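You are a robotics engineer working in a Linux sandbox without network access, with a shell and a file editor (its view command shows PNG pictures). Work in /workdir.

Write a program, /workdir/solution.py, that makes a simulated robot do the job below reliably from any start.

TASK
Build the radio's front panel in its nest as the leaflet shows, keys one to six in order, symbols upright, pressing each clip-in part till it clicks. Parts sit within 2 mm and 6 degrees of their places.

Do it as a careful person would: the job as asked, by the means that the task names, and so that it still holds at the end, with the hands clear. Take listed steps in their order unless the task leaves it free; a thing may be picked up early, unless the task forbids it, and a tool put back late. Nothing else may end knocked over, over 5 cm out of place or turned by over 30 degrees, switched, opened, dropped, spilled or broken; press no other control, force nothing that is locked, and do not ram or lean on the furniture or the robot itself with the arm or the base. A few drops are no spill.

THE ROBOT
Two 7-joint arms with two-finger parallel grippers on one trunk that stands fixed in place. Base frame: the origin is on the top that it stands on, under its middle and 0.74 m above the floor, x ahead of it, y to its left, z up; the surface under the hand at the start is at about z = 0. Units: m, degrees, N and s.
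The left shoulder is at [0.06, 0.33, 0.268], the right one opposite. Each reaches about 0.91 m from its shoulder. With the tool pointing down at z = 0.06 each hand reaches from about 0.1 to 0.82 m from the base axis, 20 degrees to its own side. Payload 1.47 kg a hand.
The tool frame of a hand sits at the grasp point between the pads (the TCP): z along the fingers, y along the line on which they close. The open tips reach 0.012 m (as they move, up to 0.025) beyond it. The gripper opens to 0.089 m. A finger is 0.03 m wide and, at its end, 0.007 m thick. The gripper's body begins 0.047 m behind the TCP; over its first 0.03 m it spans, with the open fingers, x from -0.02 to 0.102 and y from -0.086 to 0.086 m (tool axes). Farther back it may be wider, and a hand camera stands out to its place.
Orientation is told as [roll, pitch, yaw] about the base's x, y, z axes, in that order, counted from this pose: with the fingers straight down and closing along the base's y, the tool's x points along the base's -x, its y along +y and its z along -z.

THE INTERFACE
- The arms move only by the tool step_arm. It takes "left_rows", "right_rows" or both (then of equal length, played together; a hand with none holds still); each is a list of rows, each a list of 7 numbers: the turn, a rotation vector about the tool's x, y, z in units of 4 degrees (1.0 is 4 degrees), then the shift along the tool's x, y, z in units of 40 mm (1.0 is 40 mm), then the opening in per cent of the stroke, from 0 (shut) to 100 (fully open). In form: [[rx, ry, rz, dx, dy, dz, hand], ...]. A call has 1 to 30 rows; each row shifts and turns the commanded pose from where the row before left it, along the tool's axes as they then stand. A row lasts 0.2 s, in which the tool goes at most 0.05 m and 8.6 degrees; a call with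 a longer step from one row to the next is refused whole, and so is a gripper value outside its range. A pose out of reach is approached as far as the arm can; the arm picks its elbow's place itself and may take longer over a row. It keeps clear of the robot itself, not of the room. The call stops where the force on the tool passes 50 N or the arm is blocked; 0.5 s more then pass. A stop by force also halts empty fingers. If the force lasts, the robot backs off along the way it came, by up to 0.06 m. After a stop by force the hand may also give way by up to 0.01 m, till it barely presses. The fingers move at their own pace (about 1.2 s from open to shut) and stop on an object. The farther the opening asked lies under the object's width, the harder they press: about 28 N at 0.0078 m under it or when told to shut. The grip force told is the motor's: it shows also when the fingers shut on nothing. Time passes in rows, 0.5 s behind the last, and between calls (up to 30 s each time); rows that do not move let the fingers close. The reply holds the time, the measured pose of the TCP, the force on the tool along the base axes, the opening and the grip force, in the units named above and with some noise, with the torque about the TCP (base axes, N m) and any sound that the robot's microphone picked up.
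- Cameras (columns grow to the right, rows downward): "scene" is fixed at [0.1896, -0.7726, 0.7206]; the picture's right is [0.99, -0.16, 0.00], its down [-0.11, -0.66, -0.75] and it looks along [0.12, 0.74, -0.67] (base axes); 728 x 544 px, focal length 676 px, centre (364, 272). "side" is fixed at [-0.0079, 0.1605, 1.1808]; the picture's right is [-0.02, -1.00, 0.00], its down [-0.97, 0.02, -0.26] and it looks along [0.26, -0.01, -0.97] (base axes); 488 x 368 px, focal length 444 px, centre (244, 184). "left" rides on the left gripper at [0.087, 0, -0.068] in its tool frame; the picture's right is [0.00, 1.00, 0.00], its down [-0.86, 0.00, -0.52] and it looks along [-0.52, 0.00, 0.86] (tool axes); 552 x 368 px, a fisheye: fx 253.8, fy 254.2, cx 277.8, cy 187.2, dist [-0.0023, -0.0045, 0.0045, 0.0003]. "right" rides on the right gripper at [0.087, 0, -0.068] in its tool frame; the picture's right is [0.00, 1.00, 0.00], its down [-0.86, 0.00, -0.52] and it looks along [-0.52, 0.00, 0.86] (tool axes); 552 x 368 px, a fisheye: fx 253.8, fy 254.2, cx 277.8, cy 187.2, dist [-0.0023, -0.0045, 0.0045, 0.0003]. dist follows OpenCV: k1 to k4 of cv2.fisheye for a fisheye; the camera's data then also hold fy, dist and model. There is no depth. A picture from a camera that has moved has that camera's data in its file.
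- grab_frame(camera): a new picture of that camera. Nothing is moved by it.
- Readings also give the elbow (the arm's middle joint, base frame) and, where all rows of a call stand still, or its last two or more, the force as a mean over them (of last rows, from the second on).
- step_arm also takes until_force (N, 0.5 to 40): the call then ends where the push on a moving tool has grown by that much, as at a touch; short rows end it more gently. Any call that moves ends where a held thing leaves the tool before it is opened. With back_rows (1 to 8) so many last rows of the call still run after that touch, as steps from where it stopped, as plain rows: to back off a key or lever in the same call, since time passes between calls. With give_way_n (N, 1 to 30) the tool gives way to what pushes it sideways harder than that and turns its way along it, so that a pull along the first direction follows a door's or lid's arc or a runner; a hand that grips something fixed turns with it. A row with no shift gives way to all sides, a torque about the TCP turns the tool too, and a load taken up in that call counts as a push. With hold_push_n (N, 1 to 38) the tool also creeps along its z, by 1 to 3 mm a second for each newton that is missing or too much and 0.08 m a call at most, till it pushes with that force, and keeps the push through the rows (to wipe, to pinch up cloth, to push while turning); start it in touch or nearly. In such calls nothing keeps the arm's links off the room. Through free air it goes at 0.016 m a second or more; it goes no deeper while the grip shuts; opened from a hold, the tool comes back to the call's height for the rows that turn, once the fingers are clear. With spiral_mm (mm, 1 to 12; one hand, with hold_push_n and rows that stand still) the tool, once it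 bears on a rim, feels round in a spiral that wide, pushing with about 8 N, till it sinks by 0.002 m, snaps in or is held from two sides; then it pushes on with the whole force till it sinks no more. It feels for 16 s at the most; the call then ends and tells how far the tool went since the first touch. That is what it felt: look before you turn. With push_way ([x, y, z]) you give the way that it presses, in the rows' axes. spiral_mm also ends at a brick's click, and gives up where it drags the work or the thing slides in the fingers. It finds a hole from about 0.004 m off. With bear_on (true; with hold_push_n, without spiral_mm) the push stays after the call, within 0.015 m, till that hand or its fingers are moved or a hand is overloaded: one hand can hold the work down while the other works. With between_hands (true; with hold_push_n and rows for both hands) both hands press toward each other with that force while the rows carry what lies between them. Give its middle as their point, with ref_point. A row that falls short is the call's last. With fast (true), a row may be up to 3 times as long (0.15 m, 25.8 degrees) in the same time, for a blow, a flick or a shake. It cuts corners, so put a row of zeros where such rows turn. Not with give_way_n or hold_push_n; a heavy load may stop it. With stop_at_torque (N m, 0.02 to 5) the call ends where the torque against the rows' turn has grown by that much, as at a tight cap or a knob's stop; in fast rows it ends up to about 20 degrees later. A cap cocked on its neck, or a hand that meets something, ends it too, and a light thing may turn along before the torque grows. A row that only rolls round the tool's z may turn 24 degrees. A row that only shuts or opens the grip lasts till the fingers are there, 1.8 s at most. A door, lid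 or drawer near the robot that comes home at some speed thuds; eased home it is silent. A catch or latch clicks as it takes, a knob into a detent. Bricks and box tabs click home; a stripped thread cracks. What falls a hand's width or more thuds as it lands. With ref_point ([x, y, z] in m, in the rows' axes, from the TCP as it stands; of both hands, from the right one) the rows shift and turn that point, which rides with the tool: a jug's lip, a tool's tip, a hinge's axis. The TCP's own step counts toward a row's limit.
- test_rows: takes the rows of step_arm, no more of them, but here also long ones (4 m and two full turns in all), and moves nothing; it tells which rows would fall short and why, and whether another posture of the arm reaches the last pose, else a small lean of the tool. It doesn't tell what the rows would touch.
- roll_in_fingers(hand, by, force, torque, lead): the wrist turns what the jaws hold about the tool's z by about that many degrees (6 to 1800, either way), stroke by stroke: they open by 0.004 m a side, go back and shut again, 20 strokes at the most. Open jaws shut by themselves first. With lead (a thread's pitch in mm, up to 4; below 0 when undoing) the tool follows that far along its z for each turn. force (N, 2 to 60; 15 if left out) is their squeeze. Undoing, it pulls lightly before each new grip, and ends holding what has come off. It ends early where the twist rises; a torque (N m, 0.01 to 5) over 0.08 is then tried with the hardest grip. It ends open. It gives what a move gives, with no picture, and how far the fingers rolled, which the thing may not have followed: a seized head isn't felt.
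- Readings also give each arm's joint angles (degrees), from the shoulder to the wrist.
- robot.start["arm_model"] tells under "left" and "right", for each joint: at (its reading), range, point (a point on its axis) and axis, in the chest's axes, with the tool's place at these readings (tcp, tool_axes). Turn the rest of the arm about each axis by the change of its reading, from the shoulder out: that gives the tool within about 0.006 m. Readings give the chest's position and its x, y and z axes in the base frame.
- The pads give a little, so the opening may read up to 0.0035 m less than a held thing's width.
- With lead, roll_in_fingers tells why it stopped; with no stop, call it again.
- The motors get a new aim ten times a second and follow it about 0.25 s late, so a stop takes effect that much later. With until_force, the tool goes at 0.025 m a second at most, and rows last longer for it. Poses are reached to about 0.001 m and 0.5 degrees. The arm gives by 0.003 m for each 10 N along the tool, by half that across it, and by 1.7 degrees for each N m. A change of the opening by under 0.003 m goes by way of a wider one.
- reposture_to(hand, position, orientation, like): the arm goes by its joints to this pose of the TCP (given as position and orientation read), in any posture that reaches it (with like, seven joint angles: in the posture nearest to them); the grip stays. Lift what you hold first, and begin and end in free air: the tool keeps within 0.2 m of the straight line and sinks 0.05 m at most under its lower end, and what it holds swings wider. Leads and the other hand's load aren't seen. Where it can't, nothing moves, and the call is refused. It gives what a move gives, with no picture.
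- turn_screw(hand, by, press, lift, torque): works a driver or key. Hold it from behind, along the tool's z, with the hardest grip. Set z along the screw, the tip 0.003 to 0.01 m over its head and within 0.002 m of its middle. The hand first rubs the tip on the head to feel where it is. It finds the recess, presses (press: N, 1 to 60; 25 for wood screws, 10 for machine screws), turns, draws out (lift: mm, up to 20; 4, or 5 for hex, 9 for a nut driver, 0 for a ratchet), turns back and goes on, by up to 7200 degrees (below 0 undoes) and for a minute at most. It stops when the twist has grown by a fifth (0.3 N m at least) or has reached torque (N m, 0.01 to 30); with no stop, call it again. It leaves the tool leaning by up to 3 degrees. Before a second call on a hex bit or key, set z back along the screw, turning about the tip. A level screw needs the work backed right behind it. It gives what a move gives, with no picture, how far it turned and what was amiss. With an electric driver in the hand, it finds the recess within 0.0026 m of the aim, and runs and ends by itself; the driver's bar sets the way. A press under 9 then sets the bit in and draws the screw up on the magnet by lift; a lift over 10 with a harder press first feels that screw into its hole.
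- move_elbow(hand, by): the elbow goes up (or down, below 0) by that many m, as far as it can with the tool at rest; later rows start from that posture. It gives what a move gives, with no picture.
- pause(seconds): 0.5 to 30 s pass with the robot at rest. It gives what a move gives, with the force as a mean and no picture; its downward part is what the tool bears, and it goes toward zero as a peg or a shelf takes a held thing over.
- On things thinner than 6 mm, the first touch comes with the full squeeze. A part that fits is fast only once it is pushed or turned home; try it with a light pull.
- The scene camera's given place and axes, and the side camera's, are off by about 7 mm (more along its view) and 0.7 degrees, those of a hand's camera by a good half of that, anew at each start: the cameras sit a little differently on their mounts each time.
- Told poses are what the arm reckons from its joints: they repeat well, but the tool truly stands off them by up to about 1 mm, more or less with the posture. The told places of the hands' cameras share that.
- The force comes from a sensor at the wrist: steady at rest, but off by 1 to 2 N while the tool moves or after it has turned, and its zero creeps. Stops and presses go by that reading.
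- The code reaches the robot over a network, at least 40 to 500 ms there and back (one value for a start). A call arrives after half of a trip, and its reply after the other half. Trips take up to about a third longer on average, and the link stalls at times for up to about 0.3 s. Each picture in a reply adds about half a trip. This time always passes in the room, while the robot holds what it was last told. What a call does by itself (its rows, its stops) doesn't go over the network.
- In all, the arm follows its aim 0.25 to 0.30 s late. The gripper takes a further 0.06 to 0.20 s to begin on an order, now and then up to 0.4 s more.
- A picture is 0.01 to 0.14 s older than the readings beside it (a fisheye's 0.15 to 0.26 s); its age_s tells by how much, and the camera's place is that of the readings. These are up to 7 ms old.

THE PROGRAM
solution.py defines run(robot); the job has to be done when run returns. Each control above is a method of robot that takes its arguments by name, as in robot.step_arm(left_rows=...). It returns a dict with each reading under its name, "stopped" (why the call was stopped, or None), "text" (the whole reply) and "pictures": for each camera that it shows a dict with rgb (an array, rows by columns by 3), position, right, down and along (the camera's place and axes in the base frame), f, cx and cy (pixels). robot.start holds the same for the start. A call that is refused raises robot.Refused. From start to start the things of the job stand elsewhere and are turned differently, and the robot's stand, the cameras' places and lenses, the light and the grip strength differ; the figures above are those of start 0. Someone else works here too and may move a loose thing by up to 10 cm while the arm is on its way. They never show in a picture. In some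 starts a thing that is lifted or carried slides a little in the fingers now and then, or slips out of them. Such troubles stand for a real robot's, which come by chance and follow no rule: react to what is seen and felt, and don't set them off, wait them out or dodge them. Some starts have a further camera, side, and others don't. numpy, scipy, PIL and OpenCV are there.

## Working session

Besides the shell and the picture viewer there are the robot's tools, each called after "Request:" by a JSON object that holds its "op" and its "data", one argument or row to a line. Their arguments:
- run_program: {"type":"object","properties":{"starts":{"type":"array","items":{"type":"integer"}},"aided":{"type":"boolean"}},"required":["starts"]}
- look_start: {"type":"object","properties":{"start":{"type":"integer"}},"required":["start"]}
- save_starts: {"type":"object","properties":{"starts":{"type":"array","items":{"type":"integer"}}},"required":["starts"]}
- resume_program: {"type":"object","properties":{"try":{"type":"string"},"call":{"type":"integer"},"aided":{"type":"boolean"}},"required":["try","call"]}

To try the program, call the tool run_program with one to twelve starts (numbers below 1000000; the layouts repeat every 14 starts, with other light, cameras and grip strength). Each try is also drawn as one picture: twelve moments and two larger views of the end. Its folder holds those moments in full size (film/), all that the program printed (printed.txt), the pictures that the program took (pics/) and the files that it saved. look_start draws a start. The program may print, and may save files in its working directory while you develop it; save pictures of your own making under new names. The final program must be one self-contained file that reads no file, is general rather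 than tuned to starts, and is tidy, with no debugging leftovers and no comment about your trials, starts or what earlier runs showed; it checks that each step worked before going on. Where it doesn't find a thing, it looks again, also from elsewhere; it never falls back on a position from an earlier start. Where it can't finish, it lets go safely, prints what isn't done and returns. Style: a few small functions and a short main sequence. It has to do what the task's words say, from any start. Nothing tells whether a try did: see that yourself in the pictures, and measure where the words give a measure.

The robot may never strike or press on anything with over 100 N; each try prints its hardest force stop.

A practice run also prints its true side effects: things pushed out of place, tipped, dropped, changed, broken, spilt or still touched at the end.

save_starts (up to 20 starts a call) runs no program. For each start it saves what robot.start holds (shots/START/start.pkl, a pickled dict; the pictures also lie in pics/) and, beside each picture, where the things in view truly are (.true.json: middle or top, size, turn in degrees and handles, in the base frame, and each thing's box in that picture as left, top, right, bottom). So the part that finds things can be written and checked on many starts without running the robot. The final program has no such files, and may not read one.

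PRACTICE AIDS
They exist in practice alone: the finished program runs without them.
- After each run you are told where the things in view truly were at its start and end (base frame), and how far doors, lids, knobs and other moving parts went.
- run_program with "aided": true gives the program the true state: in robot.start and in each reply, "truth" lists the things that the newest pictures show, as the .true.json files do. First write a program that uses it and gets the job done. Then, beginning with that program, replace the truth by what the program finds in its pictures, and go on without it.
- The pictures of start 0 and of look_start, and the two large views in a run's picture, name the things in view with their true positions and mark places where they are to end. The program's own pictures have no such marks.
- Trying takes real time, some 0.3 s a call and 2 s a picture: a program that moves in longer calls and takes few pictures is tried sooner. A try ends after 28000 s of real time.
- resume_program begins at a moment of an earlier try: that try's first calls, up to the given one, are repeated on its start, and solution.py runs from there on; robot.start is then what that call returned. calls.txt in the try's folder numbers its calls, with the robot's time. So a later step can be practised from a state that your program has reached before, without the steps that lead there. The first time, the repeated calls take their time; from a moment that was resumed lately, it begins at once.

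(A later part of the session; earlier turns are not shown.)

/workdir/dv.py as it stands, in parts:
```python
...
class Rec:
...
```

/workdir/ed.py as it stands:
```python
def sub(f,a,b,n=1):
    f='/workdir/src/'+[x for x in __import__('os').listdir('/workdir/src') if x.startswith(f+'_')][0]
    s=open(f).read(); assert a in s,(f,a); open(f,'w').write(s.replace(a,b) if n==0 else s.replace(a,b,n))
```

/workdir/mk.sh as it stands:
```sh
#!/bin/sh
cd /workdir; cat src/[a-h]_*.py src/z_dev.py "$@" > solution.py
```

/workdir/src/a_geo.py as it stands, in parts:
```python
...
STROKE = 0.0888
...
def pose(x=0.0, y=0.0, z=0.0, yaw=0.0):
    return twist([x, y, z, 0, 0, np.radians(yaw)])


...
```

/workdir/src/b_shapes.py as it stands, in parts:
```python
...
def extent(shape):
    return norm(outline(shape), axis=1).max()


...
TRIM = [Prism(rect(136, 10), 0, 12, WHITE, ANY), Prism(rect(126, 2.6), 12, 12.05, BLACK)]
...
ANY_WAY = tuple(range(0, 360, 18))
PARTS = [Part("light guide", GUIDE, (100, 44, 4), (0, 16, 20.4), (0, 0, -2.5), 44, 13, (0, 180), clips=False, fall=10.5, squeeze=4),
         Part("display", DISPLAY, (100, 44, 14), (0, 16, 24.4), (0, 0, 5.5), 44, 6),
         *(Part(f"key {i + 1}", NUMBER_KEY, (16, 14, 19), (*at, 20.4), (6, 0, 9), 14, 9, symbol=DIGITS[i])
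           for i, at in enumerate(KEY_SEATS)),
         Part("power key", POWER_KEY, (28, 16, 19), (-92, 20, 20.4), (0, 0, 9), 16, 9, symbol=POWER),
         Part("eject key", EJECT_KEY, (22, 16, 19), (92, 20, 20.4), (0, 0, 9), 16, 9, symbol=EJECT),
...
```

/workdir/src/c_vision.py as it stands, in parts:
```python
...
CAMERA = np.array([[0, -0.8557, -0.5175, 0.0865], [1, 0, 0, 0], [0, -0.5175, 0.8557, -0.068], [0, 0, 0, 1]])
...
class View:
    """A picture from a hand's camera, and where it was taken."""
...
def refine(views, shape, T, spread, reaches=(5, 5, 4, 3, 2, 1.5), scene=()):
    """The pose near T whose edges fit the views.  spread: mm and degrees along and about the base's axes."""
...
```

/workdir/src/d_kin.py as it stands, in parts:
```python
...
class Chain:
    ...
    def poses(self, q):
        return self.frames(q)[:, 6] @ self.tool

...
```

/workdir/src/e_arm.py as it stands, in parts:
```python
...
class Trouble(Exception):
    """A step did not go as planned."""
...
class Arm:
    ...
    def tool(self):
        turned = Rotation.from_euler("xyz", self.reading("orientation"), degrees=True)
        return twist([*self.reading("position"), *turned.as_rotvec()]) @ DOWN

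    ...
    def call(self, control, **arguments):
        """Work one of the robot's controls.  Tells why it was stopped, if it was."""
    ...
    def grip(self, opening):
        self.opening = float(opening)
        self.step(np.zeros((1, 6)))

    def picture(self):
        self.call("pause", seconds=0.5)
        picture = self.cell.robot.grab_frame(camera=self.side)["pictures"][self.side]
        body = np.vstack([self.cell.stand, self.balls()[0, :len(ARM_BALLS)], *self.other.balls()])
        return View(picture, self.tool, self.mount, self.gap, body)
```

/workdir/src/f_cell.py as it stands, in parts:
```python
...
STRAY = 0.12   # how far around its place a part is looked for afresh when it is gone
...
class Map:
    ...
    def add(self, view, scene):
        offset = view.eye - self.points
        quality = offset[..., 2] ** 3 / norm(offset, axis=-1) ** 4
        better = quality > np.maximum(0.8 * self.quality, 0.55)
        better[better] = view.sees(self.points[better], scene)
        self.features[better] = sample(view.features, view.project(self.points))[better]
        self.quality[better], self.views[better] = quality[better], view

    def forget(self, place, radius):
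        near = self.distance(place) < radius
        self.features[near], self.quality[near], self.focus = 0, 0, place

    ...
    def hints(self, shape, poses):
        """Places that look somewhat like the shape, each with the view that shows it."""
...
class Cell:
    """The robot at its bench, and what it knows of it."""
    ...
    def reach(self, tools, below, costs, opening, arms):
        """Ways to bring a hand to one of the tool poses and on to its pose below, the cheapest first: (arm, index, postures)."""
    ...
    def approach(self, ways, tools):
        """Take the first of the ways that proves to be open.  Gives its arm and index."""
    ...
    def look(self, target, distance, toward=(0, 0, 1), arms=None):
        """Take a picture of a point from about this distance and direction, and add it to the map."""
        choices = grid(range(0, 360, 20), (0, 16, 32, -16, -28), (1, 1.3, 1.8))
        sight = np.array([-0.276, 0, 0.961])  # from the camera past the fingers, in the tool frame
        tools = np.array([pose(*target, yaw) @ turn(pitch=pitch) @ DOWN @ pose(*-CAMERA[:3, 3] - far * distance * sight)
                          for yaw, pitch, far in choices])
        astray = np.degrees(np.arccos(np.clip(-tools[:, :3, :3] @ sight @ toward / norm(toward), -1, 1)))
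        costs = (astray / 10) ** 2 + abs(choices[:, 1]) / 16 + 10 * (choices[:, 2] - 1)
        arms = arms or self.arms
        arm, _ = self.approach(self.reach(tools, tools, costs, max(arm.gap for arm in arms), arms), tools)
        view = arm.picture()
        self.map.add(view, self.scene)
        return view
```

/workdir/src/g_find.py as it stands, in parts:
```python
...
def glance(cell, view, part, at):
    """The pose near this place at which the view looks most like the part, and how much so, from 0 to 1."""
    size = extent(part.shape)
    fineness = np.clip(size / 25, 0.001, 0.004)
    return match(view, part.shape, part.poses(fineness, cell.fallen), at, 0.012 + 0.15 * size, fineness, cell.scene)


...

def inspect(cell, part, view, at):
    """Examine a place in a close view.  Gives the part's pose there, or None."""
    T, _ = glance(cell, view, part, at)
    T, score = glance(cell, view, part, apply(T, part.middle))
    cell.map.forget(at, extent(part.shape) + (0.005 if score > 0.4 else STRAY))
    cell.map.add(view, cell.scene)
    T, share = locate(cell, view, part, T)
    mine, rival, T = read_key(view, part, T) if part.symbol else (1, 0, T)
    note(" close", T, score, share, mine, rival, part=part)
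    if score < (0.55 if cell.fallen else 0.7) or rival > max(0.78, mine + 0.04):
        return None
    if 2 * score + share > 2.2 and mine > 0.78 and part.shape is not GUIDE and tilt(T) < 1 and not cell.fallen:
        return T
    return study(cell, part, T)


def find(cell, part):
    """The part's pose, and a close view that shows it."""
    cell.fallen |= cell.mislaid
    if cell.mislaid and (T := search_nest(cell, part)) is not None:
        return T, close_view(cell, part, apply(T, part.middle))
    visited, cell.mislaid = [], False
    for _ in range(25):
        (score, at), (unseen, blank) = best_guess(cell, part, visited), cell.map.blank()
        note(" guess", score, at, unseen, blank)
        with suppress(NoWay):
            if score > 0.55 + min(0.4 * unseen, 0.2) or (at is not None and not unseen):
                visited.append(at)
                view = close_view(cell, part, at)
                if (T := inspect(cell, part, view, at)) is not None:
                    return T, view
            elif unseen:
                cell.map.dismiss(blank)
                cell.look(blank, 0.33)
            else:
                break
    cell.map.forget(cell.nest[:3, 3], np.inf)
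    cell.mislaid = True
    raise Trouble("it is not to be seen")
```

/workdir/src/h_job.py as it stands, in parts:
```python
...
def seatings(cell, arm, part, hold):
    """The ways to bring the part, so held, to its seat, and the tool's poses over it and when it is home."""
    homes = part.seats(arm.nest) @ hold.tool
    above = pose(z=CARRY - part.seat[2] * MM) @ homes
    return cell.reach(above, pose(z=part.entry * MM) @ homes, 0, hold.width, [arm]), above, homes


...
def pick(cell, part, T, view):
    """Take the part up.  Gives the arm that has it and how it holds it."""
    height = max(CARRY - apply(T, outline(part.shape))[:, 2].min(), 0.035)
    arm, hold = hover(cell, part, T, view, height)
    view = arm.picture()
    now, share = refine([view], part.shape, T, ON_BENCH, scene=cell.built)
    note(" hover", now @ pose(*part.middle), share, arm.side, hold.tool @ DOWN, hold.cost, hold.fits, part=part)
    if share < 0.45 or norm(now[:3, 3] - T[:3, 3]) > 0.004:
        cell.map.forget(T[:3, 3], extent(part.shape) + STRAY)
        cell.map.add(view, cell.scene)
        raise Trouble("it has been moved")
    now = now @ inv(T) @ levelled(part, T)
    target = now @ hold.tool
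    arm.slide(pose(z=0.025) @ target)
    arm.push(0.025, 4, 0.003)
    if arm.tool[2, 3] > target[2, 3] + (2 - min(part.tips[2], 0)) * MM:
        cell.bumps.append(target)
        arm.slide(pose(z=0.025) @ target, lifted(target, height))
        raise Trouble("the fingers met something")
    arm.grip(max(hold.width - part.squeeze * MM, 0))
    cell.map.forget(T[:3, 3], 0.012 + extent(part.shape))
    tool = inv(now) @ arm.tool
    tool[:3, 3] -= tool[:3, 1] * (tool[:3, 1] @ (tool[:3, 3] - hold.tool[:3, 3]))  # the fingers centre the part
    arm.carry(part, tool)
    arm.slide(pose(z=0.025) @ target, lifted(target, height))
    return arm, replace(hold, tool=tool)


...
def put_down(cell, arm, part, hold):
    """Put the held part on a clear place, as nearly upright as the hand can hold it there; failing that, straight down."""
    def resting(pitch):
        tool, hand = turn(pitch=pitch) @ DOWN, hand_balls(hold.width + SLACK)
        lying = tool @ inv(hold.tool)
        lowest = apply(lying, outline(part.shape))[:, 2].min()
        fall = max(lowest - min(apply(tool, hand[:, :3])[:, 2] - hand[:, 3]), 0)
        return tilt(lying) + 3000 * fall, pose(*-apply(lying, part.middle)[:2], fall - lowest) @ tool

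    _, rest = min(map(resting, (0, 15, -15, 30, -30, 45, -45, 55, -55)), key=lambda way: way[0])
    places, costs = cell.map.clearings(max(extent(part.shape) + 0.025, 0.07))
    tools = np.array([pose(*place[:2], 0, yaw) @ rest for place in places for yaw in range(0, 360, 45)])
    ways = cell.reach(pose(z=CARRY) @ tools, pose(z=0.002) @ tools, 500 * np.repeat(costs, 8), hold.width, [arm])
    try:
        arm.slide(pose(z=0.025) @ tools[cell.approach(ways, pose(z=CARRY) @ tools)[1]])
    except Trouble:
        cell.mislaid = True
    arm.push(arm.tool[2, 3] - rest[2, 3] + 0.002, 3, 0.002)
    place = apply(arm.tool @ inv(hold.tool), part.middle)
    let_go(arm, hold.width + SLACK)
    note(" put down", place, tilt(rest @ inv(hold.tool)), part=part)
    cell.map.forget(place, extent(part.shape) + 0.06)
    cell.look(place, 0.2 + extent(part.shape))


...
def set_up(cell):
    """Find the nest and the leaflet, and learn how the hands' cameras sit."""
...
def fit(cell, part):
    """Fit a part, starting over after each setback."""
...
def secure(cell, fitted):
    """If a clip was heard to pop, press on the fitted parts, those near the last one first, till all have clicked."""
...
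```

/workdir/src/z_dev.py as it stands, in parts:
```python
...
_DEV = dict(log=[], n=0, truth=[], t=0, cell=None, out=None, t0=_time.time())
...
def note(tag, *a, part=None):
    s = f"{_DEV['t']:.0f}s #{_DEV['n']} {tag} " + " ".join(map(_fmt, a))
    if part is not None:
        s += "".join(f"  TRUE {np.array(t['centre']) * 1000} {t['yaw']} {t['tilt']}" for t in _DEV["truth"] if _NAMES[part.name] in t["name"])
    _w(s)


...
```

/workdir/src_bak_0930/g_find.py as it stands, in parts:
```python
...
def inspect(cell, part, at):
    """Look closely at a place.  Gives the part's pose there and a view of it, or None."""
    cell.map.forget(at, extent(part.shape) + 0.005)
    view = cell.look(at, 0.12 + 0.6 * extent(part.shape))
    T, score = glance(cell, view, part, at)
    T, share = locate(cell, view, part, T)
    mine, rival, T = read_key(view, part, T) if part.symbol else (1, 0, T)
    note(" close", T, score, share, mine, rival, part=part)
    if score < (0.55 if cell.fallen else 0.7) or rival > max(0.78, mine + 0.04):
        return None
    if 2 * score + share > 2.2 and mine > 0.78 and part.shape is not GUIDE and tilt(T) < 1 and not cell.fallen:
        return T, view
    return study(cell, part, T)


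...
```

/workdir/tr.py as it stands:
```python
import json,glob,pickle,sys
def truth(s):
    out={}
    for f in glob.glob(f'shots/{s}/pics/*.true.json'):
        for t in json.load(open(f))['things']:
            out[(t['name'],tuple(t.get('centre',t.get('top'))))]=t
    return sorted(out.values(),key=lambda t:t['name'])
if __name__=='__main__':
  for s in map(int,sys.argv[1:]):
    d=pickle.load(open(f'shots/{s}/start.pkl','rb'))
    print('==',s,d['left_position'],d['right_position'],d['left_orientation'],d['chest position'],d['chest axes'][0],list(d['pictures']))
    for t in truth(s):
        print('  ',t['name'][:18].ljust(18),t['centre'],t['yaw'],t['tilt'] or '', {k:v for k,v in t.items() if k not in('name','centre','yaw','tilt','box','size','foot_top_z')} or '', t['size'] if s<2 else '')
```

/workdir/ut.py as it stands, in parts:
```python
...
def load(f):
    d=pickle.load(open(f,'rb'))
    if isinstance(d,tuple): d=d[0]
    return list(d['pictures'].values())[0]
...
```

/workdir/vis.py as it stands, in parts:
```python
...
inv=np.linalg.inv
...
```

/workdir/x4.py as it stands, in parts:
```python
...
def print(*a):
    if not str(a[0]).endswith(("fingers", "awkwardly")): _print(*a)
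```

Request:
{"op": "run_program", "data": {
  "starts": [198,199,203,205,206,207,208]
}}

```text
start 198: the program ran to its end; ended at 833 s after 413 calls; force stops 0; side effects: none; picture: runs/026_start198/film.png
truly, at the start (base frame, m): white light guide middle [0.4, -0.118, 0.008], turned -89.0 degrees; silver knob ring middle [0.164, 0.352, 0.004], turned -138.0 degrees; silver knob ring middle [0.251, 0.559, 0.004], turned -37.0 degrees; display middle [0.067, -0.109, 0.007], turned 60.0 degrees; number one key middle [0.139, 0.024, 0.01], turned -176.0 degrees; number two key middle [0.331, 0.004, 0.01], turned -98.0 degrees; number three key middle [0.207, -0.082, 0.01], turned -92.0 degrees; number four key middle [0.278, -0.057, 0.01], turned -66.0 degrees; number five key middle [0.348, -0.095, 0.01], turned -93.0 degrees; number six key middle [0.239, -0.105, 0.01], turned -83.0 degrees; red power key middle [0.267, -0.188, 0.01], turned -117.0 degrees; blue eject key middle [0.206, -0.164, 0.01], turned -74.0 degrees; black bezel middle [0.367, 0.465, 0.009], turned -90.0 degrees; silver slot trim middle [0.386, 0.02, 0.006], turned -105.0 degrees; black fascia knob middle [0.512, -0.306, 0.01], turned 180.0 degrees; black fascia knob middle [0.479, -0.122, 0.01], turned 3.0 degrees
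truly, at the end (base frame, m): white light guide middle [0.303, 0.17, 0.022], turned -90.0 degrees; silver knob ring middle [0.255, 0.266, 0.038], turned -112.0 degrees; silver knob ring middle [0.255, 0.074, 0.038], turned -107.0 degrees; display middle [0.303, 0.17, 0.031], turned -90.0 degrees; number one key middle [0.241, 0.225, 0.03], turned -90.0 degrees; number two key middle [0.241, 0.203, 0.03], turned -90.0 degrees; number three key middle [0.241, 0.181, 0.03], turned -90.0 degrees; number four key middle [0.241, 0.159, 0.03], turned -90.0 degrees; number five key middle [0.241, 0.137, 0.03], turned -90.0 degrees; number six key middle [0.241, 0.115, 0.03], turned -90.0 degrees; red power key middle [0.307, 0.262, 0.03], turned -90.0 degrees; blue eject key middle [0.307, 0.078, 0.03], turned -90.0 degrees; black bezel middle [0.287, 0.17, 0.037], turned -90.0 degrees; silver slot trim middle [0.34, 0.17, 0.04], turned 90.0 degrees; black fascia knob middle [0.255, 0.266, 0.048], turned -163.0 degrees; black fascia knob middle [0.255, 0.074, 0.048], turned 74.0 degrees
display: it is not in the fingers
The front panel is built.

start 199: the program ran to its end; ended at 735 s after 377 calls; force stops 0; side effects: none; picture: runs/026_start199/film.png
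truly, at the start (base frame, m): white light guide middle [0.371, -0.213, 0.012], turned -91.0 degrees; silver knob ring middle [0.215, 0.478, 0.004], turned 163.0 degrees; silver knob ring middle [0.233, 0.619, 0.004], turned -136.0 degrees; display middle [0.436, 0.058, 0.007], turned -94.0 degrees; number one key middle [0.135, -0.052, 0.01], turned 68.0 degrees; number two key middle [0.329, -0.026, 0.01], turned -99.0 degrees; number three key middle [0.307, -0.152, 0.01], turned 89.0 degrees; number four key middle [0.224, -0.057, 0.01], turned -96.0 degrees; number five key middle [0.145, -0.145, 0.01], turned -84.0 degrees; number six key middle [0.327, -0.095, 0.01], turned -64.0 degrees; red power key middle [0.259, -0.117, 0.01], turned -60.0 degrees; blue eject key middle [0.386, -0.048, 0.01], turned -49.0 degrees; black bezel middle [0.405, 0.502, 0.009], turned -93.0 degrees; silver slot trim middle [0.15, 0.259, 0.006], turned -76.0 degrees; black fascia knob middle [0.374, -0.112, 0.01], turned -27.0 degrees; black fascia knob middle [0.494, -0.121, 0.01], turned 104.0 degrees
truly, at the end (base frame, m): white light guide middle [0.303, 0.17, 0.022], turned -90.0 degrees; silver knob ring middle [0.255, 0.266, 0.038], turned 85.0 degrees; silver knob ring middle [0.255, 0.074, 0.038], turned 64.0 degrees; display middle [0.303, 0.17, 0.031], turned -90.0 degrees; number one key middle [0.241, 0.225, 0.03], turned -90.0 degrees; number two key middle [0.241, 0.203, 0.03], turned -90.0 degrees; number three key middle [0.241, 0.181, 0.03], turned -90.0 degrees; number four key middle [0.241, 0.159, 0.03], turned -90.0 degrees; number five key middle [0.241, 0.137, 0.03], turned -90.0 degrees; number six key middle [0.241, 0.115, 0.03], turned -90.0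 degrees; red power key middle [0.307, 0.262, 0.03], turned -90.0 degrees; blue eject key middle [0.307, 0.078, 0.03], turned -90.0 degrees; black bezel middle [0.287, 0.17, 0.037], turned -90.0 degrees; silver slot trim middle [0.34, 0.17, 0.04], turned -90.0 degrees; black fascia knob middle [0.255, 0.074, 0.048], turned 23.0 degrees; black fascia knob middle [0.255, 0.266, 0.048], turned 100.0 degrees
key 1: it lies awkwardly
The front panel is built.

start 203: the program ran to its end; ended at 800 s after 430 calls; force stops 0; side effects: none; picture: runs/026_start203/film.png
truly, at the start (base frame, m): white light guide middle [0.387, -0.118, 0.008], turned -98.0 degrees; silver knob ring middle [0.21, 0.479, 0.004], turned -124.0 degrees; silver knob ring middle [0.301, 0.542, 0.004], turned -37.0 degrees; display middle [0.521, -0.084, 0.007], turned -4.0 degrees; number one key middle [0.181, -0.048, 0.01], turned -151.0 degrees; number two key middle [0.351, -0.015, 0.01], turned -73.0 degrees; number three key middle [0.432, -0.009, 0.01], turned -48.0 degrees; number four key middle [0.166, 0.046, 0.01], turned -96.0 degrees; number five key middle [0.152, -0.108, 0.01], turned -81.0 degrees; number six key middle [0.441, 0.031, 0.01], turned -58.0 degrees; red power key middle [0.231, -0.23, 0.01], turned -131.0 degrees; blue eject key middle [0.207, -0.148, 0.01], turned -23.0 degrees; black bezel middle [0.473, 0.49, 0.009], turned 5.0 degrees; silver slot trim middle [0.062, 0.483, 0.006], turned -80.0 degrees; black fascia knob middle [0.117, -0.019, 0.01], turned 96.0 degrees; black fascia knob middle [0.321, -0.288, 0.01], turned 62.0 degrees
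truly, at the end (base frame, m): white light guide middle [0.303, 0.17, 0.022], turned -90.0 degrees; silver knob ring middle [0.255, 0.073, 0.038], turned 128.0 degrees; silver knob ring middle [0.255, 0.265, 0.038], turned 149.0 degrees; display middle [0.303, 0.17, 0.031], turned -90.0 degrees; number one key middle [0.241, 0.225, 0.03], turned -90.0 degrees; number two key middle [0.241, 0.203, 0.03], turned -90.0 degrees; number three key middle [0.241, 0.181, 0.03], turned -90.0 degrees; number four key middle [0.241, 0.159, 0.03], turned -90.0 degrees; number five key middle [0.241, 0.137, 0.03], turned -90.0 degrees; number six key middle [0.241, 0.115, 0.03], turned -90.0 degrees; red power key middle [0.307, 0.262, 0.03], turned -90.0 degrees; blue eject key middle [0.307, 0.078, 0.03], turned -90.0 degrees; black bezel middle [0.287, 0.17, 0.037], turned -90.0 degrees; silver slot trim middle [0.34, 0.17, 0.04], turned 90.0 degrees; black fascia knob middle [0.255, 0.266, 0.048], turned 170.0 degrees; black fascia knob middle [0.255, 0.074, 0.048], turned 120.0 degrees
display: it lies awkwardly
key 6: it is not in the fingers
The front panel is built.

start 205: the program ran to its end; ended at 1105 s after 455 calls; force stops 0; side effects: none; picture: runs/026_start205/film.png
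truly, at the start (base frame, m): white light guide middle [0.481, -0.195, 0.002], turned -110.0 degrees; silver knob ring middle [0.179, 0.341, 0.004], turned -157.0 degrees; silver knob ring middle [0.243, 0.425, 0.004], turned 20.0 degrees; display middle [0.131, -0.014, 0.007], turned 89.0 degrees; number one key middle [0.226, -0.095, 0.01], turned -93.0 degrees; number two key middle [0.436, 0.079, 0.01], turned -70.0 degrees; number three key middle [0.295, -0.008, 0.01], turned -76.0 degrees; number four key middle [0.241, -0.025, 0.01], turned -64.0 degrees; number five key middle [0.275, -0.125, 0.01], turned -106.0 degrees; number six key middle [0.401, -0.093, 0.01], turned -62.0 degrees; red power key middle [0.332, -0.194, 0.01], turned -165.0 degrees; blue eject key middle [0.442, -0.087, 0.01], turned -68.0 degrees; black bezel middle [0.435, 0.588, 0.009], turned -174.0 degrees; silver slot trim middle [0.426, 0.248, 0.006], turned 114.0 degrees; black fascia knob middle [0.127, -0.139, 0.01], turned -123.0 degrees; black fascia knob middle [0.392, -0.042, 0.01], turned -166.0 degrees
truly, at the end (base frame, m): white light guide middle [0.303, 0.17, 0.022], turned -90.0 degrees; silver knob ring middle [0.255, 0.074, 0.038], turned 166.0 degrees; silver knob ring middle [0.255, 0.266, 0.038], turned -14.0 degrees; display middle [0.303, 0.17, 0.031], turned -90.0 degrees; number one key middle [0.241, 0.225, 0.03], turned -89.0 degrees; number two key middle [0.241, 0.203, 0.03], turned -89.0 degrees; number three key middle [0.241, 0.181, 0.03], turned -90.0 degrees; number four key middle [0.241, 0.159, 0.03], turned -90.0 degrees; number five key middle [0.241, 0.137, 0.03], turned -90.0 degrees; number six key middle [0.241, 0.115, 0.03],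 turned -90.0 degrees; red power key middle [0.307, 0.262, 0.03], turned -90.0 degrees; blue eject key middle [0.307, 0.078, 0.03], turned -90.0 degrees; black bezel middle [0.287, 0.17, 0.037], turned -90.0 degrees; silver slot trim middle [0.34, 0.17, 0.04], turned 90.0 degrees; black fascia knob middle [0.255, 0.074, 0.048], turned -84.0 degrees; black fascia knob middle [0.255, 0.266, 0.048], turned -113.0 degrees
display: it lies awkwardly
The front panel is built.

start 206: the program ran to its end; ended at 857 s after 399 calls; force stops 0; side effects: none; picture: runs/026_start206/film.png
truly, at the start (base frame, m): white light guide middle [0.364, -0.189, 0.012], turned -90.0 degrees; silver knob ring middle [0.196, 0.613, 0.004], turned 1.0 degrees; silver knob ring middle [0.167, 0.327, 0.004], turned 166.0 degrees; display middle [0.422, -0.01, 0.007], turned -111.0 degrees; number one key middle [0.163, -0.057, 0.01], turned 96.0 degrees; number two key middle [0.415, 0.078, 0.01], turned -93.0 degrees; number three key middle [0.355, -0.019, 0.01], turned -86.0 degrees; number four key middle [0.32, -0.004, 0.01], turned -74.0 degrees; number five key middle [0.209, -0.12, 0.01], turned -138.0 degrees; number six key middle [0.329, -0.085, 0.01], turned -70.0 degrees; red power key middle [0.256, -0.145, 0.01], turned -70.0 degrees; blue eject key middle [0.202, -0.18, 0.01], turned -90.0 degrees; black bezel middle [0.363, 0.444, 0.009], turned -169.0 degrees; silver slot trim middle [0.341, 0.655, 0.006], turned -126.0 degrees; black fascia knob middle [0.502, -0.125, 0.01], turned -22.0 degrees; black fascia knob middle [0.104, 0.015, 0.01], turned 176.0 degrees
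truly, at the end (base frame, m): white light guide middle [0.303, 0.17, 0.022], turned -90.0 degrees; silver knob ring middle [0.255, 0.073, 0.038], turned -142.0 degrees; silver knob ring middle [0.256, 0.266, 0.038], turned 132.0 degrees; display middle [0.303, 0.17, 0.031], turned -90.0 degrees; number one key middle [0.241, 0.225, 0.03], turned -89.0 degrees; number two key middle [0.241, 0.203, 0.03], turned -89.0 degrees; number three key middle [0.241, 0.181, 0.03], turned -89.0 degrees; number four key middle [0.241, 0.159, 0.03], turned -89.0 degrees; number five key middle [0.241, 0.137, 0.03], turned -89.0 degrees; number six key middle [0.241, 0.115, 0.03], turned -89.0 degrees; red power key middle [0.307, 0.262, 0.03], turned -89.0 degrees; blue eject key middle [0.307, 0.078, 0.03], turned -89.0 degrees; black bezel middle [0.287, 0.17, 0.037], turned -90.0 degrees; silver slot trim middle [0.34, 0.17, 0.04], turned 90.0 degrees; black fascia knob middle [0.255, 0.074, 0.048], turned -44.0 degrees; black fascia knob middle [0.255, 0.266, 0.048], turned 171.0 degrees
The front panel is built.

start 207: the program ran to its end; ended at 888 s after 383 calls; force stops 0; side effects: none; picture: runs/026_start207/film.png
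truly, at the start (base frame, m): white light guide middle [0.388, -0.181, 0.012], turned -91.0 degrees; silver knob ring middle [0.253, 0.423, 0.004], turned -168.0 degrees; silver knob ring middle [0.142, 0.567, 0.004], turned -100.0 degrees; display middle [0.408, -0.045, 0.007], turned 84.0 degrees; number one key middle [0.211, -0.067, 0.01], turned -82.0 degrees; number two key middle [0.436, 0.057, 0.01], turned -126.0 degrees; number three key middle [0.256, -0.08, 0.01], turned -83.0 degrees; number four key middle [0.257, -0.026, 0.01], turned -83.0 degrees; number five key middle [0.216, -0.147, 0.01], turned -91.0 degrees; number six key middle [0.346, -0.051, 0.01], turned -71.0 degrees; red power key middle [0.147, -0.138, 0.01], turned -78.0 degrees; blue eject key middle [0.319, -0.163, 0.01], turned -80.0 degrees; black bezel middle [0.533, 0.469, 0.009], turned 55.0 degrees; silver slot trim middle [0.248, 0.571, 0.006], turned 102.0 degrees; black fascia knob middle [0.146, 0.037, 0.01], turned -94.0 degrees; black fascia knob middle [0.158, -0.086, 0.01], turned -113.0 degrees
truly, at the end (base frame, m): white light guide middle [0.303, 0.17, 0.022], turned -90.0 degrees; silver knob ring middle [0.255, 0.266, 0.038], turned 138.0 degrees; silver knob ring middle [0.255, 0.074, 0.038], turned 171.0 degrees; display middle [0.303, 0.17, 0.031], turned -90.0 degrees; number one key middle [0.241, 0.225, 0.03], turned -89.0 degrees; number two key middle [0.241, 0.203, 0.03], turned -90.0 degrees; number three key middle [0.241, 0.181, 0.03], turned -90.0 degrees; number four key middle [0.241, 0.159, 0.03], turned -89.0 degrees; number five key middle [0.241, 0.137, 0.03], turned -90.0 degrees; number six key middle [0.241, 0.115, 0.03], turned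 -90.0 degrees; red power key middle [0.307, 0.262, 0.03], turned -90.0 degrees; blue eject key middle [0.307, 0.078, 0.03], turned -90.0 degrees; black bezel middle [0.287, 0.17, 0.037], turned -90.0 degrees; silver slot trim middle [0.34, 0.17, 0.04], turned 90.0 degrees; black fascia knob middle [0.255, 0.266, 0.048], turned -117.0 degrees; black fascia knob middle [0.255, 0.074, 0.048], turned -115.0 degrees
The front panel is built.

start 208: the program ran to its end; ended at 660 s after 361 calls; force stops 0; side effects: none; picture: runs/026_start208/film.png
truly, at the start (base frame, m): white light guide middle [0.376, -0.184, 0.012], turned -94.0 degrees; silver knob ring middle [0.419, 0.208, 0.004], turned -74.0 degrees; silver knob ring middle [0.221, 0.623, 0.004], turned -122.0 degrees; display middle [0.115, 0.205, 0.007], turned -122.0 degrees; number one key middle [0.375, -0.027, 0.01], turned -73.0 degrees; number two key middle [0.423, 0.046, 0.01], turned -113.0 degrees; number three key middle [0.223, -0.138, 0.01], turned 62.0 degrees; number four key middle [0.161, 0.082, 0.01], turned -66.0 degrees; number five key middle [0.369, -0.094, 0.01], turned -107.0 degrees; number six key middle [0.309, -0.117, 0.01], turned -64.0 degrees; red power key middle [0.295, -0.165, 0.01], turned -77.0 degrees; blue eject key middle [0.209, -0.085, 0.01], turned 107.0 degrees; black bezel middle [0.393, 0.472, 0.009], turned -92.0 degrees; silver slot trim middle [0.19, 0.431, 0.006], turned 11.0 degrees; black fascia knob middle [0.417, -0.076, 0.01], turned -120.0 degrees; black fascia knob middle [0.156, -0.143, 0.01], turned -125.0 degrees
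truly, at the end (base frame, m): white light guide middle [0.303, 0.17, 0.022], turned -90.0 degrees; silver knob ring middle [0.255, 0.266, 0.038], turned -53.0 degrees; silver knob ring middle [0.255, 0.074, 0.038], turned 129.0 degrees; display middle [0.303, 0.17, 0.031], turned -90.0 degrees; number one key middle [0.241, 0.225, 0.03], turned -89.0 degrees; number two key middle [0.241, 0.203, 0.03], turned -90.0 degrees; number three key middle [0.241, 0.181, 0.03], turned -89.0 degrees; number four key middle [0.241, 0.159, 0.03], turned -90.0 degrees; number five key middle [0.241, 0.137, 0.03], turned -90.0 degrees; number six key middle [0.241, 0.115, 0.03], turned -90.0 degrees; red power key middle [0.307, 0.262, 0.03], turned -90.0 degrees; blue eject key middle [0.307, 0.078, 0.03], turned -90.0 degrees; black bezel middle [0.287, 0.17, 0.037], turned -90.0 degrees; silver slot trim middle [0.34, 0.17, 0.04], turned -90.0 degrees; black fascia knob middle [0.255, 0.074, 0.048], turned -106.0 degrees; black fascia knob middle [0.255, 0.266, 0.048], turned -89.0 degrees
The front panel is built.
```

```bash
cd /workdir && cp solution.py sol_v1.txt && cp -r src src_bak_v1 && ls runs/026_start205 runs/026_start205/film | head -30; df -h /workdir | tail -1
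```

```text
runs/026_start205:
calls.txt
film
film.png
pics
printed.txt
solution.py

runs/026_start205/film:
00_0s.png
01_45s.png
02_75s.png
03_125s.png
04_184s.png
05_241s.png
06_349s.png
07_454s.png
08_625s.png
09_862s.png
10_958s.png
11_1105s.png
/dev/vda        252G  4.1G   78G   6% /
```

View /workdir/runs/026_start205/film.png

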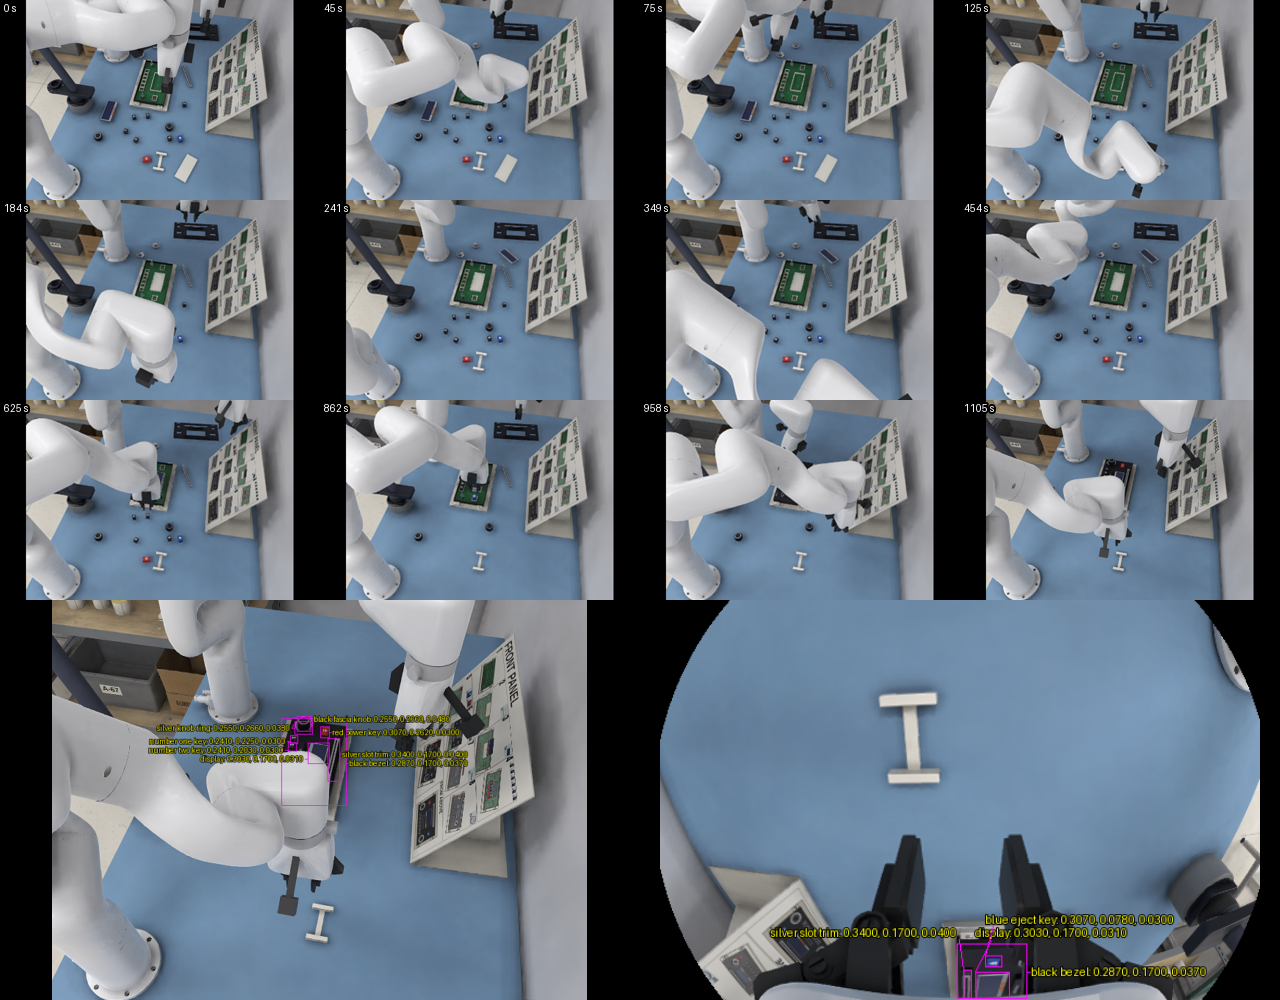

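```bash
cd /workdir && sed -n 95,200p runs/026_start205/calls.txt | grep -v "pause\|grab" | cut -c1-120 | head -70; ls runs/026_start205/pics | head -4
```

```text
95 210.6 s step_arm
96 214.3 s step_arm
97 215.6 s step_arm
98 217.7 s step_arm
99 221.1 s reposture_to
102 228.6 s reposture_to
105 241.3 s reposture_to
108 252.9 s reposture_to
109 254.4 s reposture_to
112 266.9 s reposture_to
113 269.2 s reposture_to
116 282.1 s reposture_to
117 285.0 s reposture_to
120 296.9 s reposture_to
123 310.0 s reposture_to
124 312.8 s reposture_to
125 316.8 s reposture_to
128 329.4 s reposture_to
129 332.6 s reposture_to
130 335.9 s reposture_to
133 349.1 s reposture_to
136 362.8 s reposture_to
139 375.6 s reposture_to
142 388.0 s reposture_to
145 400.8 s reposture_to
148 413.8 s reposture_to
149 417.1 s reposture_to
152 428.6 s reposture_to
155 441.2 s reposture_to
156 443.9 s reposture_to
159 454.2 s reposture_to
162 466.5 s reposture_to
165 477.7 s reposture_to
166 480.9 s reposture_to
169 486.8 s reposture_to
170 488.0 s step_arm
173 491.8 s step_arm
174 494.5 s step_arm
175 496.0 s step_arm
176 498.2 s step_arm
177 503.2 s reposture_to
178 505.7 s step_arm
179 506.8 s step_arm
180 509.8 s step_arm
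181 512.2 s step_arm
182 513.5 s step_arm
183 515.4 s step_arm
184 519.4 s reposture_to
187 525.0 s reposture_to
188 527.2 s reposture_to
189 530.7 s reposture_to
190 532.4 s step_arm
193 536.4 s step_arm
194 539.1 s step_arm
195 540.8 s step_arm
196 542.9 s step_arm
197 545.3 s reposture_to
198 547.7 s reposture_to
199 550.2 s step_arm
200 551.3 s step_arm
000_left.json
000_left.png
000_right.json
000_right.png
```

```bash
cd /workdir && cat > x5.py <<'E'

del PARTS[2:]
E
./mk.sh x5.py
```

```text
(no output)
```

Request:
{"op": "run_program", "data": {
  "starts": [205],
  "aided": true
}}

```text
start 205: the program ran to its end; ended at 268 s after 119 calls; force stops 0; side effects: none; picture: runs/027_start205/film.png
truly, at the start (base frame, m): white light guide middle [0.481, -0.195, 0.002], turned -110.0 degrees; silver knob ring middle [0.179, 0.341, 0.004], turned -157.0 degrees; silver knob ring middle [0.243, 0.425, 0.004], turned 20.0 degrees; display middle [0.131, -0.014, 0.007], turned 89.0 degrees; number one key middle [0.226, -0.095, 0.01], turned -93.0 degrees; number two key middle [0.436, 0.079, 0.01], turned -70.0 degrees; number three key middle [0.295, -0.008, 0.01], turned -76.0 degrees; number four key middle [0.241, -0.025, 0.01], turned -64.0 degrees; number five key middle [0.275, -0.125, 0.01], turned -106.0 degrees; number six key middle [0.401, -0.093, 0.01], turned -62.0 degrees; red power key middle [0.332, -0.194, 0.01], turned -165.0 degrees; blue eject key middle [0.442, -0.087, 0.01], turned -68.0 degrees; black bezel middle [0.435, 0.588, 0.009], turned -174.0 degrees; silver slot trim middle [0.426, 0.248, 0.006], turned 114.0 degrees; black fascia knob middle [0.127, -0.139, 0.01], turned -123.0 degrees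; black fascia knob middle [0.392, -0.042, 0.01], turned -166.0 degrees
truly, at the end (base frame, m): white light guide middle [0.303, 0.17, 0.022], turned -90.0 degrees; silver knob ring middle [0.179, 0.341, 0.004], turned -157.0 degrees; silver knob ring middle [0.243, 0.425, 0.004], turned 20.0 degrees; display middle [0.303, 0.17, 0.031], turned -90.0 degrees; number one key middle [0.226, -0.095, 0.01], turned -93.0 degrees; number two key middle [0.436, 0.079, 0.01], turned -70.0 degrees; number three key middle [0.295, -0.008, 0.01], turned -76.0 degrees; number four key middle [0.241, -0.025, 0.01], turned -64.0 degrees; number five key middle [0.275, -0.125, 0.01], turned -106.0 degrees; number six key middle [0.401, -0.093, 0.01], turned -62.0 degrees; red power key middle [0.332, -0.194, 0.01], turned -165.0 degrees; blue eject key middle [0.442, -0.087, 0.01], turned -68.0 degrees; black bezel middle [0.435, 0.588, 0.009], turned -174.0 degrees; silver slot trim middle [0.426, 0.248, 0.006], turned 114.0 degrees; black fascia knob middle [0.127, -0.139, 0.01], turned -123.0 degrees; black fascia knob middle [0.392, -0.042, 0.01], turned -166.0 degrees
display: it lies awkwardly
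The front panel is built.
dev: robot time 267.8 real 359 cpu 60 MB 375
```

```bash
cd /workdir && grep -A14 "put down" runs/027_start205/notes.txt | grep -v "^      \." | cut -c1-150; ls runs/026_start205/pics | grep png | sed -n 20,50p | tr '\n' ' '; grep grab runs/026_start205/calls.txt | awk '{printf "%s ", $1}' | cut -c1-200; cat runs/026_start205/pics/000_left.json | tr -d ' \n' | cut -c1-400
```

```text
223s #98  put down [0.35 0.4  0.01] 0.087  TRUE [347. 404.   7.] 135.0 0
227s #101 TROUBLE it lies awkwardly  TRUE [347. 404.   7.] 135.0 0
227s #101 == display 
227s #101     examine <346.2 404.0 0.0 | 0.0 0.0 134.0> 0.926
227s #101  guess 0.926 [0.35 0.4  0.01] 0.553 [0.25 0.67 0.01]
235s #104  close <346.2 403.8 0.0 | 0.0 0.0 134.7> 0.941 0.734 1 0  TRUE [347. 404.   7.] 135.0 0
242s #108  hover <346.5 403.8 7.0 | 0.0 0.0 134.8> 0.784 left <-0.0 0.0 28.9 | 0.0 0.0 0.0> 0.001 True  TRUE [347. 404.   7.] 135.0 0
065_right.png 069_right.png 073_right.png 076_right.png 081_right.png 103_right.png 112_left.png 126_left.png 129_left.png 133_left.png 138_left.png 143_left.png 148_left.png 151_left.png 157_right.png 163_right.png 167_left.png 170_left.png 174_right.png 177_left.png 181_left.png 185_right.png 189_left.png 193_left.png 197_right.png 200_right.png 205_left.png 209_left.png 224_left.png 231_right.png 250_left.png 2 4 9 12 15 18 22 26 29 32 35 38 42 45 48 51 54 57 60 64 82 89 101 104 107 111 115 119 122 127 132 135 138 141 144 147 151 154 158 161 164 168 172 186 192 210 215 230 234 248 252 266 270 285 289 303 3
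{"position":[0.3826,0.3092,0.3368],"right":[0.0008,1.0,0.0009],"down":[0.8568,-0.0012,0.5157],"along":[0.5157,0.0003,-0.8568],"f":253.8,"cx":277.8,"cy":187.2,"fy":254.2,"dist":[-0.0023,-0.0045,0.0045,0.0003],"model":"fisheye","age_s":0.204}
```

```bash
cd /workdir && cat > t22.py <<'E'
from dv import *
R=Rec('027_start205'); c=R.at(98); part=PARTS[1]
def pv(f):
    j=json.load(open(f+'.json')); j['rgb']=cv2.imread(f+'.png')[...,::-1].copy()
    C=pose(*j['position']); C[:3,:3]=np.transpose([j['right'],j['down'],j['along']])
    a=c.arms[f.endswith('right')]
    return View(j,C@inv(CAMERA),a.mount,0.054,c.stand)
fs=sorted(glob.glob('runs/026_start205/pics/*.png'))
ims=[]
for f in fs[26:29]:
    v=pv(f[:-4]); v.n=f[-13:]; ims.append(v.raw[...,::-1]); print(f, v.eye)
    c.map.add(v,c.scene)
    for at,view in c.map.hints(part.shape,part.poses(0.005,False)): print(at, glance(c,view,part,at)[1])
cv2.imwrite('v/a.png',np.hstack(ims))
E
python3 t22.py
```

```text
runs/026_start205/pics/126_left.png [0.35 0.41 0.26]
[0.35 0.4  0.01] 0.926473
[0.37 0.53 0.01] 0.56602806
[0.51 0.55 0.01] 0.56289744
[0.37 0.6  0.01] 0.573267
[0.5  0.63 0.01] 0.58239543
[0.44 0.6  0.01] 0.5238973
runs/026_start205/pics/129_left.png [0.35 0.41 0.16]
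[0.37 0.53 0.01] 0.5706275
[0.51 0.55 0.01] 0.56289744
[0.42 0.38 0.01] 0.3804536
[0.37 0.6  0.01] 0.5724145
[0.5  0.63 0.01] 0.58239543
[0.44 0.6  0.01] 0.5238973
runs/026_start205/pics/133_left.png [0.25 0.67 0.34]
[0.37 0.53 0.01] 0.57046485
[0.51 0.55 0.01] 0.56289744
[0.42 0.38 0.01] 0.3804536
[0.5  0.63 0.01] 0.58239543
[0.36 0.6  0.01] 0.57165045
[0.44 0.6  0.01] 0.5238973
```

View /workdir/v/a.png

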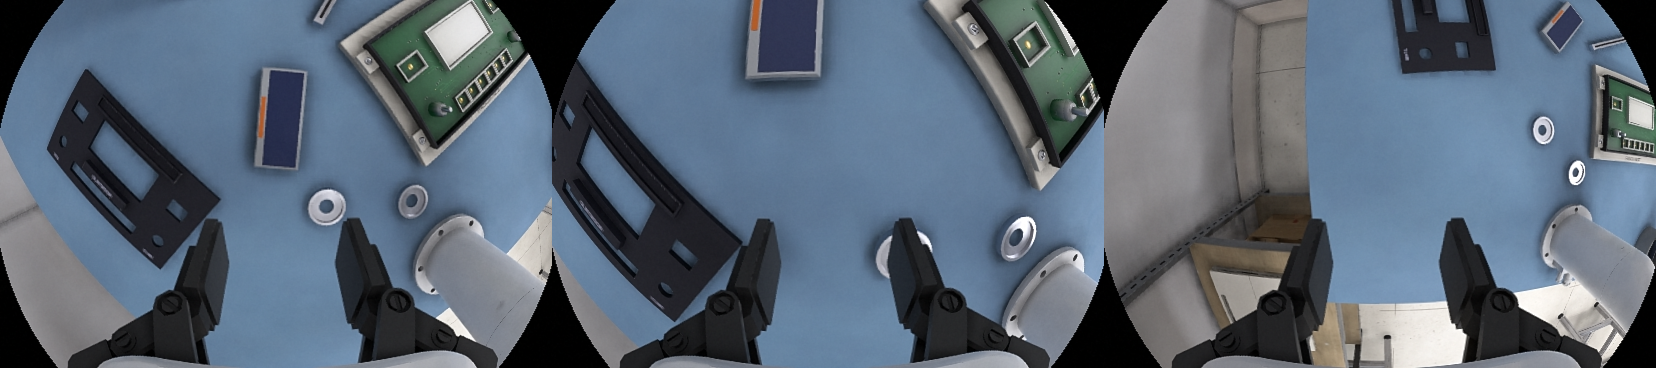

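```bash
cd /workdir && python3 - <<'E'
from ed import sub
sub('f', '''        self.map.add(view, self.scene)
        return view
''', '''        self.map.add(view, self.scene)
        return view

    def review(self, place, radius):
        """Forget what lay around a place, and look at it afresh."""
        self.map.forget(place, radius)
        self.look(place, 0.18 + radius)
''')
sub('h', '''        cell.map.forget(T[:3, 3], extent(part.shape) + STRAY)
        cell.map.add(view, cell.scene)
''', '''        cell.review(T[:3, 3], extent(part.shape) + STRAY)
''')
sub('h', '''    cell.map.forget(place, extent(part.shape) + 0.06)
    cell.look(place, 0.2 + extent(part.shape))
''', '''    cell.review(place, extent(part.shape) + 0.05)
''')
sub('h', '''    view = arm.picture()
    now, share = refine([view], part.shape''', '''    now, share = refine([arm.picture()], part.shape''')
sub('g', '''def inspect(cell, part, view, at):
    """Examine a place in a close view.''', '''def inspect(cell, part, view, at, promise):
    """Examine, in a close view, a place that looked so promising.''')
sub('g', "extent(part.shape) + (0.005 if score > 0.4 else STRAY))", "extent(part.shape) + 0.005)")
sub('g', '''mine + 0.04):
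        return None
''', '''mine + 0.04):
        if score < min(promise, 0.85) - 0.15:
            cell.review(at, extent(part.shape) + STRAY)
        return None
''')
sub('g', "inspect(cell, part, view, at))", "inspect(cell, part, view, at, score))")
sub('z', "> 2700", "> 4000")
E
cat > x6.py <<'E'

# ---- dev: let parts go on the way, to practise the recovery
_seat = seat
_H = dict(left=0, rng=None)
def seat(cell, arm, part, hold):
    rng = _H["rng"]
    if not _H["left"]:
        return _seat(cell, arm, part, hold)
    _H["left"] -= 1
    ways, above, homes = seatings(cell, arm, part, hold)
    goal = ways[0][2][0]
    for _ in range(6):
        u = rng.uniform(0.05, 1.0); q = arm.joints + (goal - arm.joints) * u
        T, T2 = arm.chain.poses(np.array([q, q + (goal - arm.joints) * 0.02]))
        way = (T2 - T)[:3, 3] * [1, 1, 0]; way /= norm(way); speed = 0.2 * np.sqrt(4 * u * (1 - u)) + 0.01
        T[2, 3] = max(T[2, 3], arm.tool[2, 3]); end = pose(*way * speed * 0.6) @ T
        w = cell.reach(T[None], end[None], 0, hold.width, [arm])
        with suppress(NoWay):
            cell.approach(w, T[None]); break
    else:
        return _seat(cell, arm, part, hold)
    note("DROP", u, speed, inv(cell.nest) @ T)
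    row = [0, 0, 0, *map(float, way @ T[:3, :3] * speed * 0.2 / 0.04)]
    rows = [row + [100 * o / STROKE] for o in (arm.opening, hold.width + 0.008, hold.width + 0.008)]
    arm.opening = hold.width + 0.008
    arm.call("step_arm", **{arm.side + "_rows": rows})
    arm.grip(hold.width + 0.02)


def dev_main(robot):
    seed = int(abs(robot.start["left_position"][0] * 1e4 + robot.start["right_position"][1] * 1e7 + robot.start["pictures"]["left"]["rgb"].sum()))
    rng = _H["rng"] = np.random.default_rng(seed)
    cell = Cell(robot); set_up(cell); fitted = []
    for part in PARTS:
        _H["left"] = int(rng.random() < (0.25 if part.symbol else 0.9 if part.shape is TRIM else 0.7 if part.turns == ANY_WAY else 0.35))
        try:
            fit(cell, part); secure(cell, [*fitted, part]); fitted.append(part)
        except Trouble as t:
            print(t)
            if part.turns != ANY_WAY and part.shape is not TRIM and not part.symbol: break


_attempt = attempt
def attempt(cell, part):
    if _DEV["t"] > 2700: raise RuntimeError("dev time")
    if cell.setbacks > 6: raise Trouble("skip fingers")
    return _attempt(cell, part)
_print = print
def print(*a):
    if not str(a[0]).endswith(("fingers", "awkwardly")): _print(*a)
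E
./mk.sh x6.py; timeout 550 python3 mock.py 0 2>&1 | tail -8; grep -c DROP notes.txt /tmp/*/notes.txt 2>/dev/null
```

```text
The front panel is built.
dev: robot time 367.5 real 123 cpu 139 MB 375
/tmp/mock0/notes.txt:0
/tmp/mock1/notes.txt:0
/tmp/mock13/notes.txt:0
/tmp/mock3/notes.txt:0
/tmp/mock6/notes.txt:0
/tmp/mock8/notes.txt:0
/tmp/mock9/notes.txt:0
```

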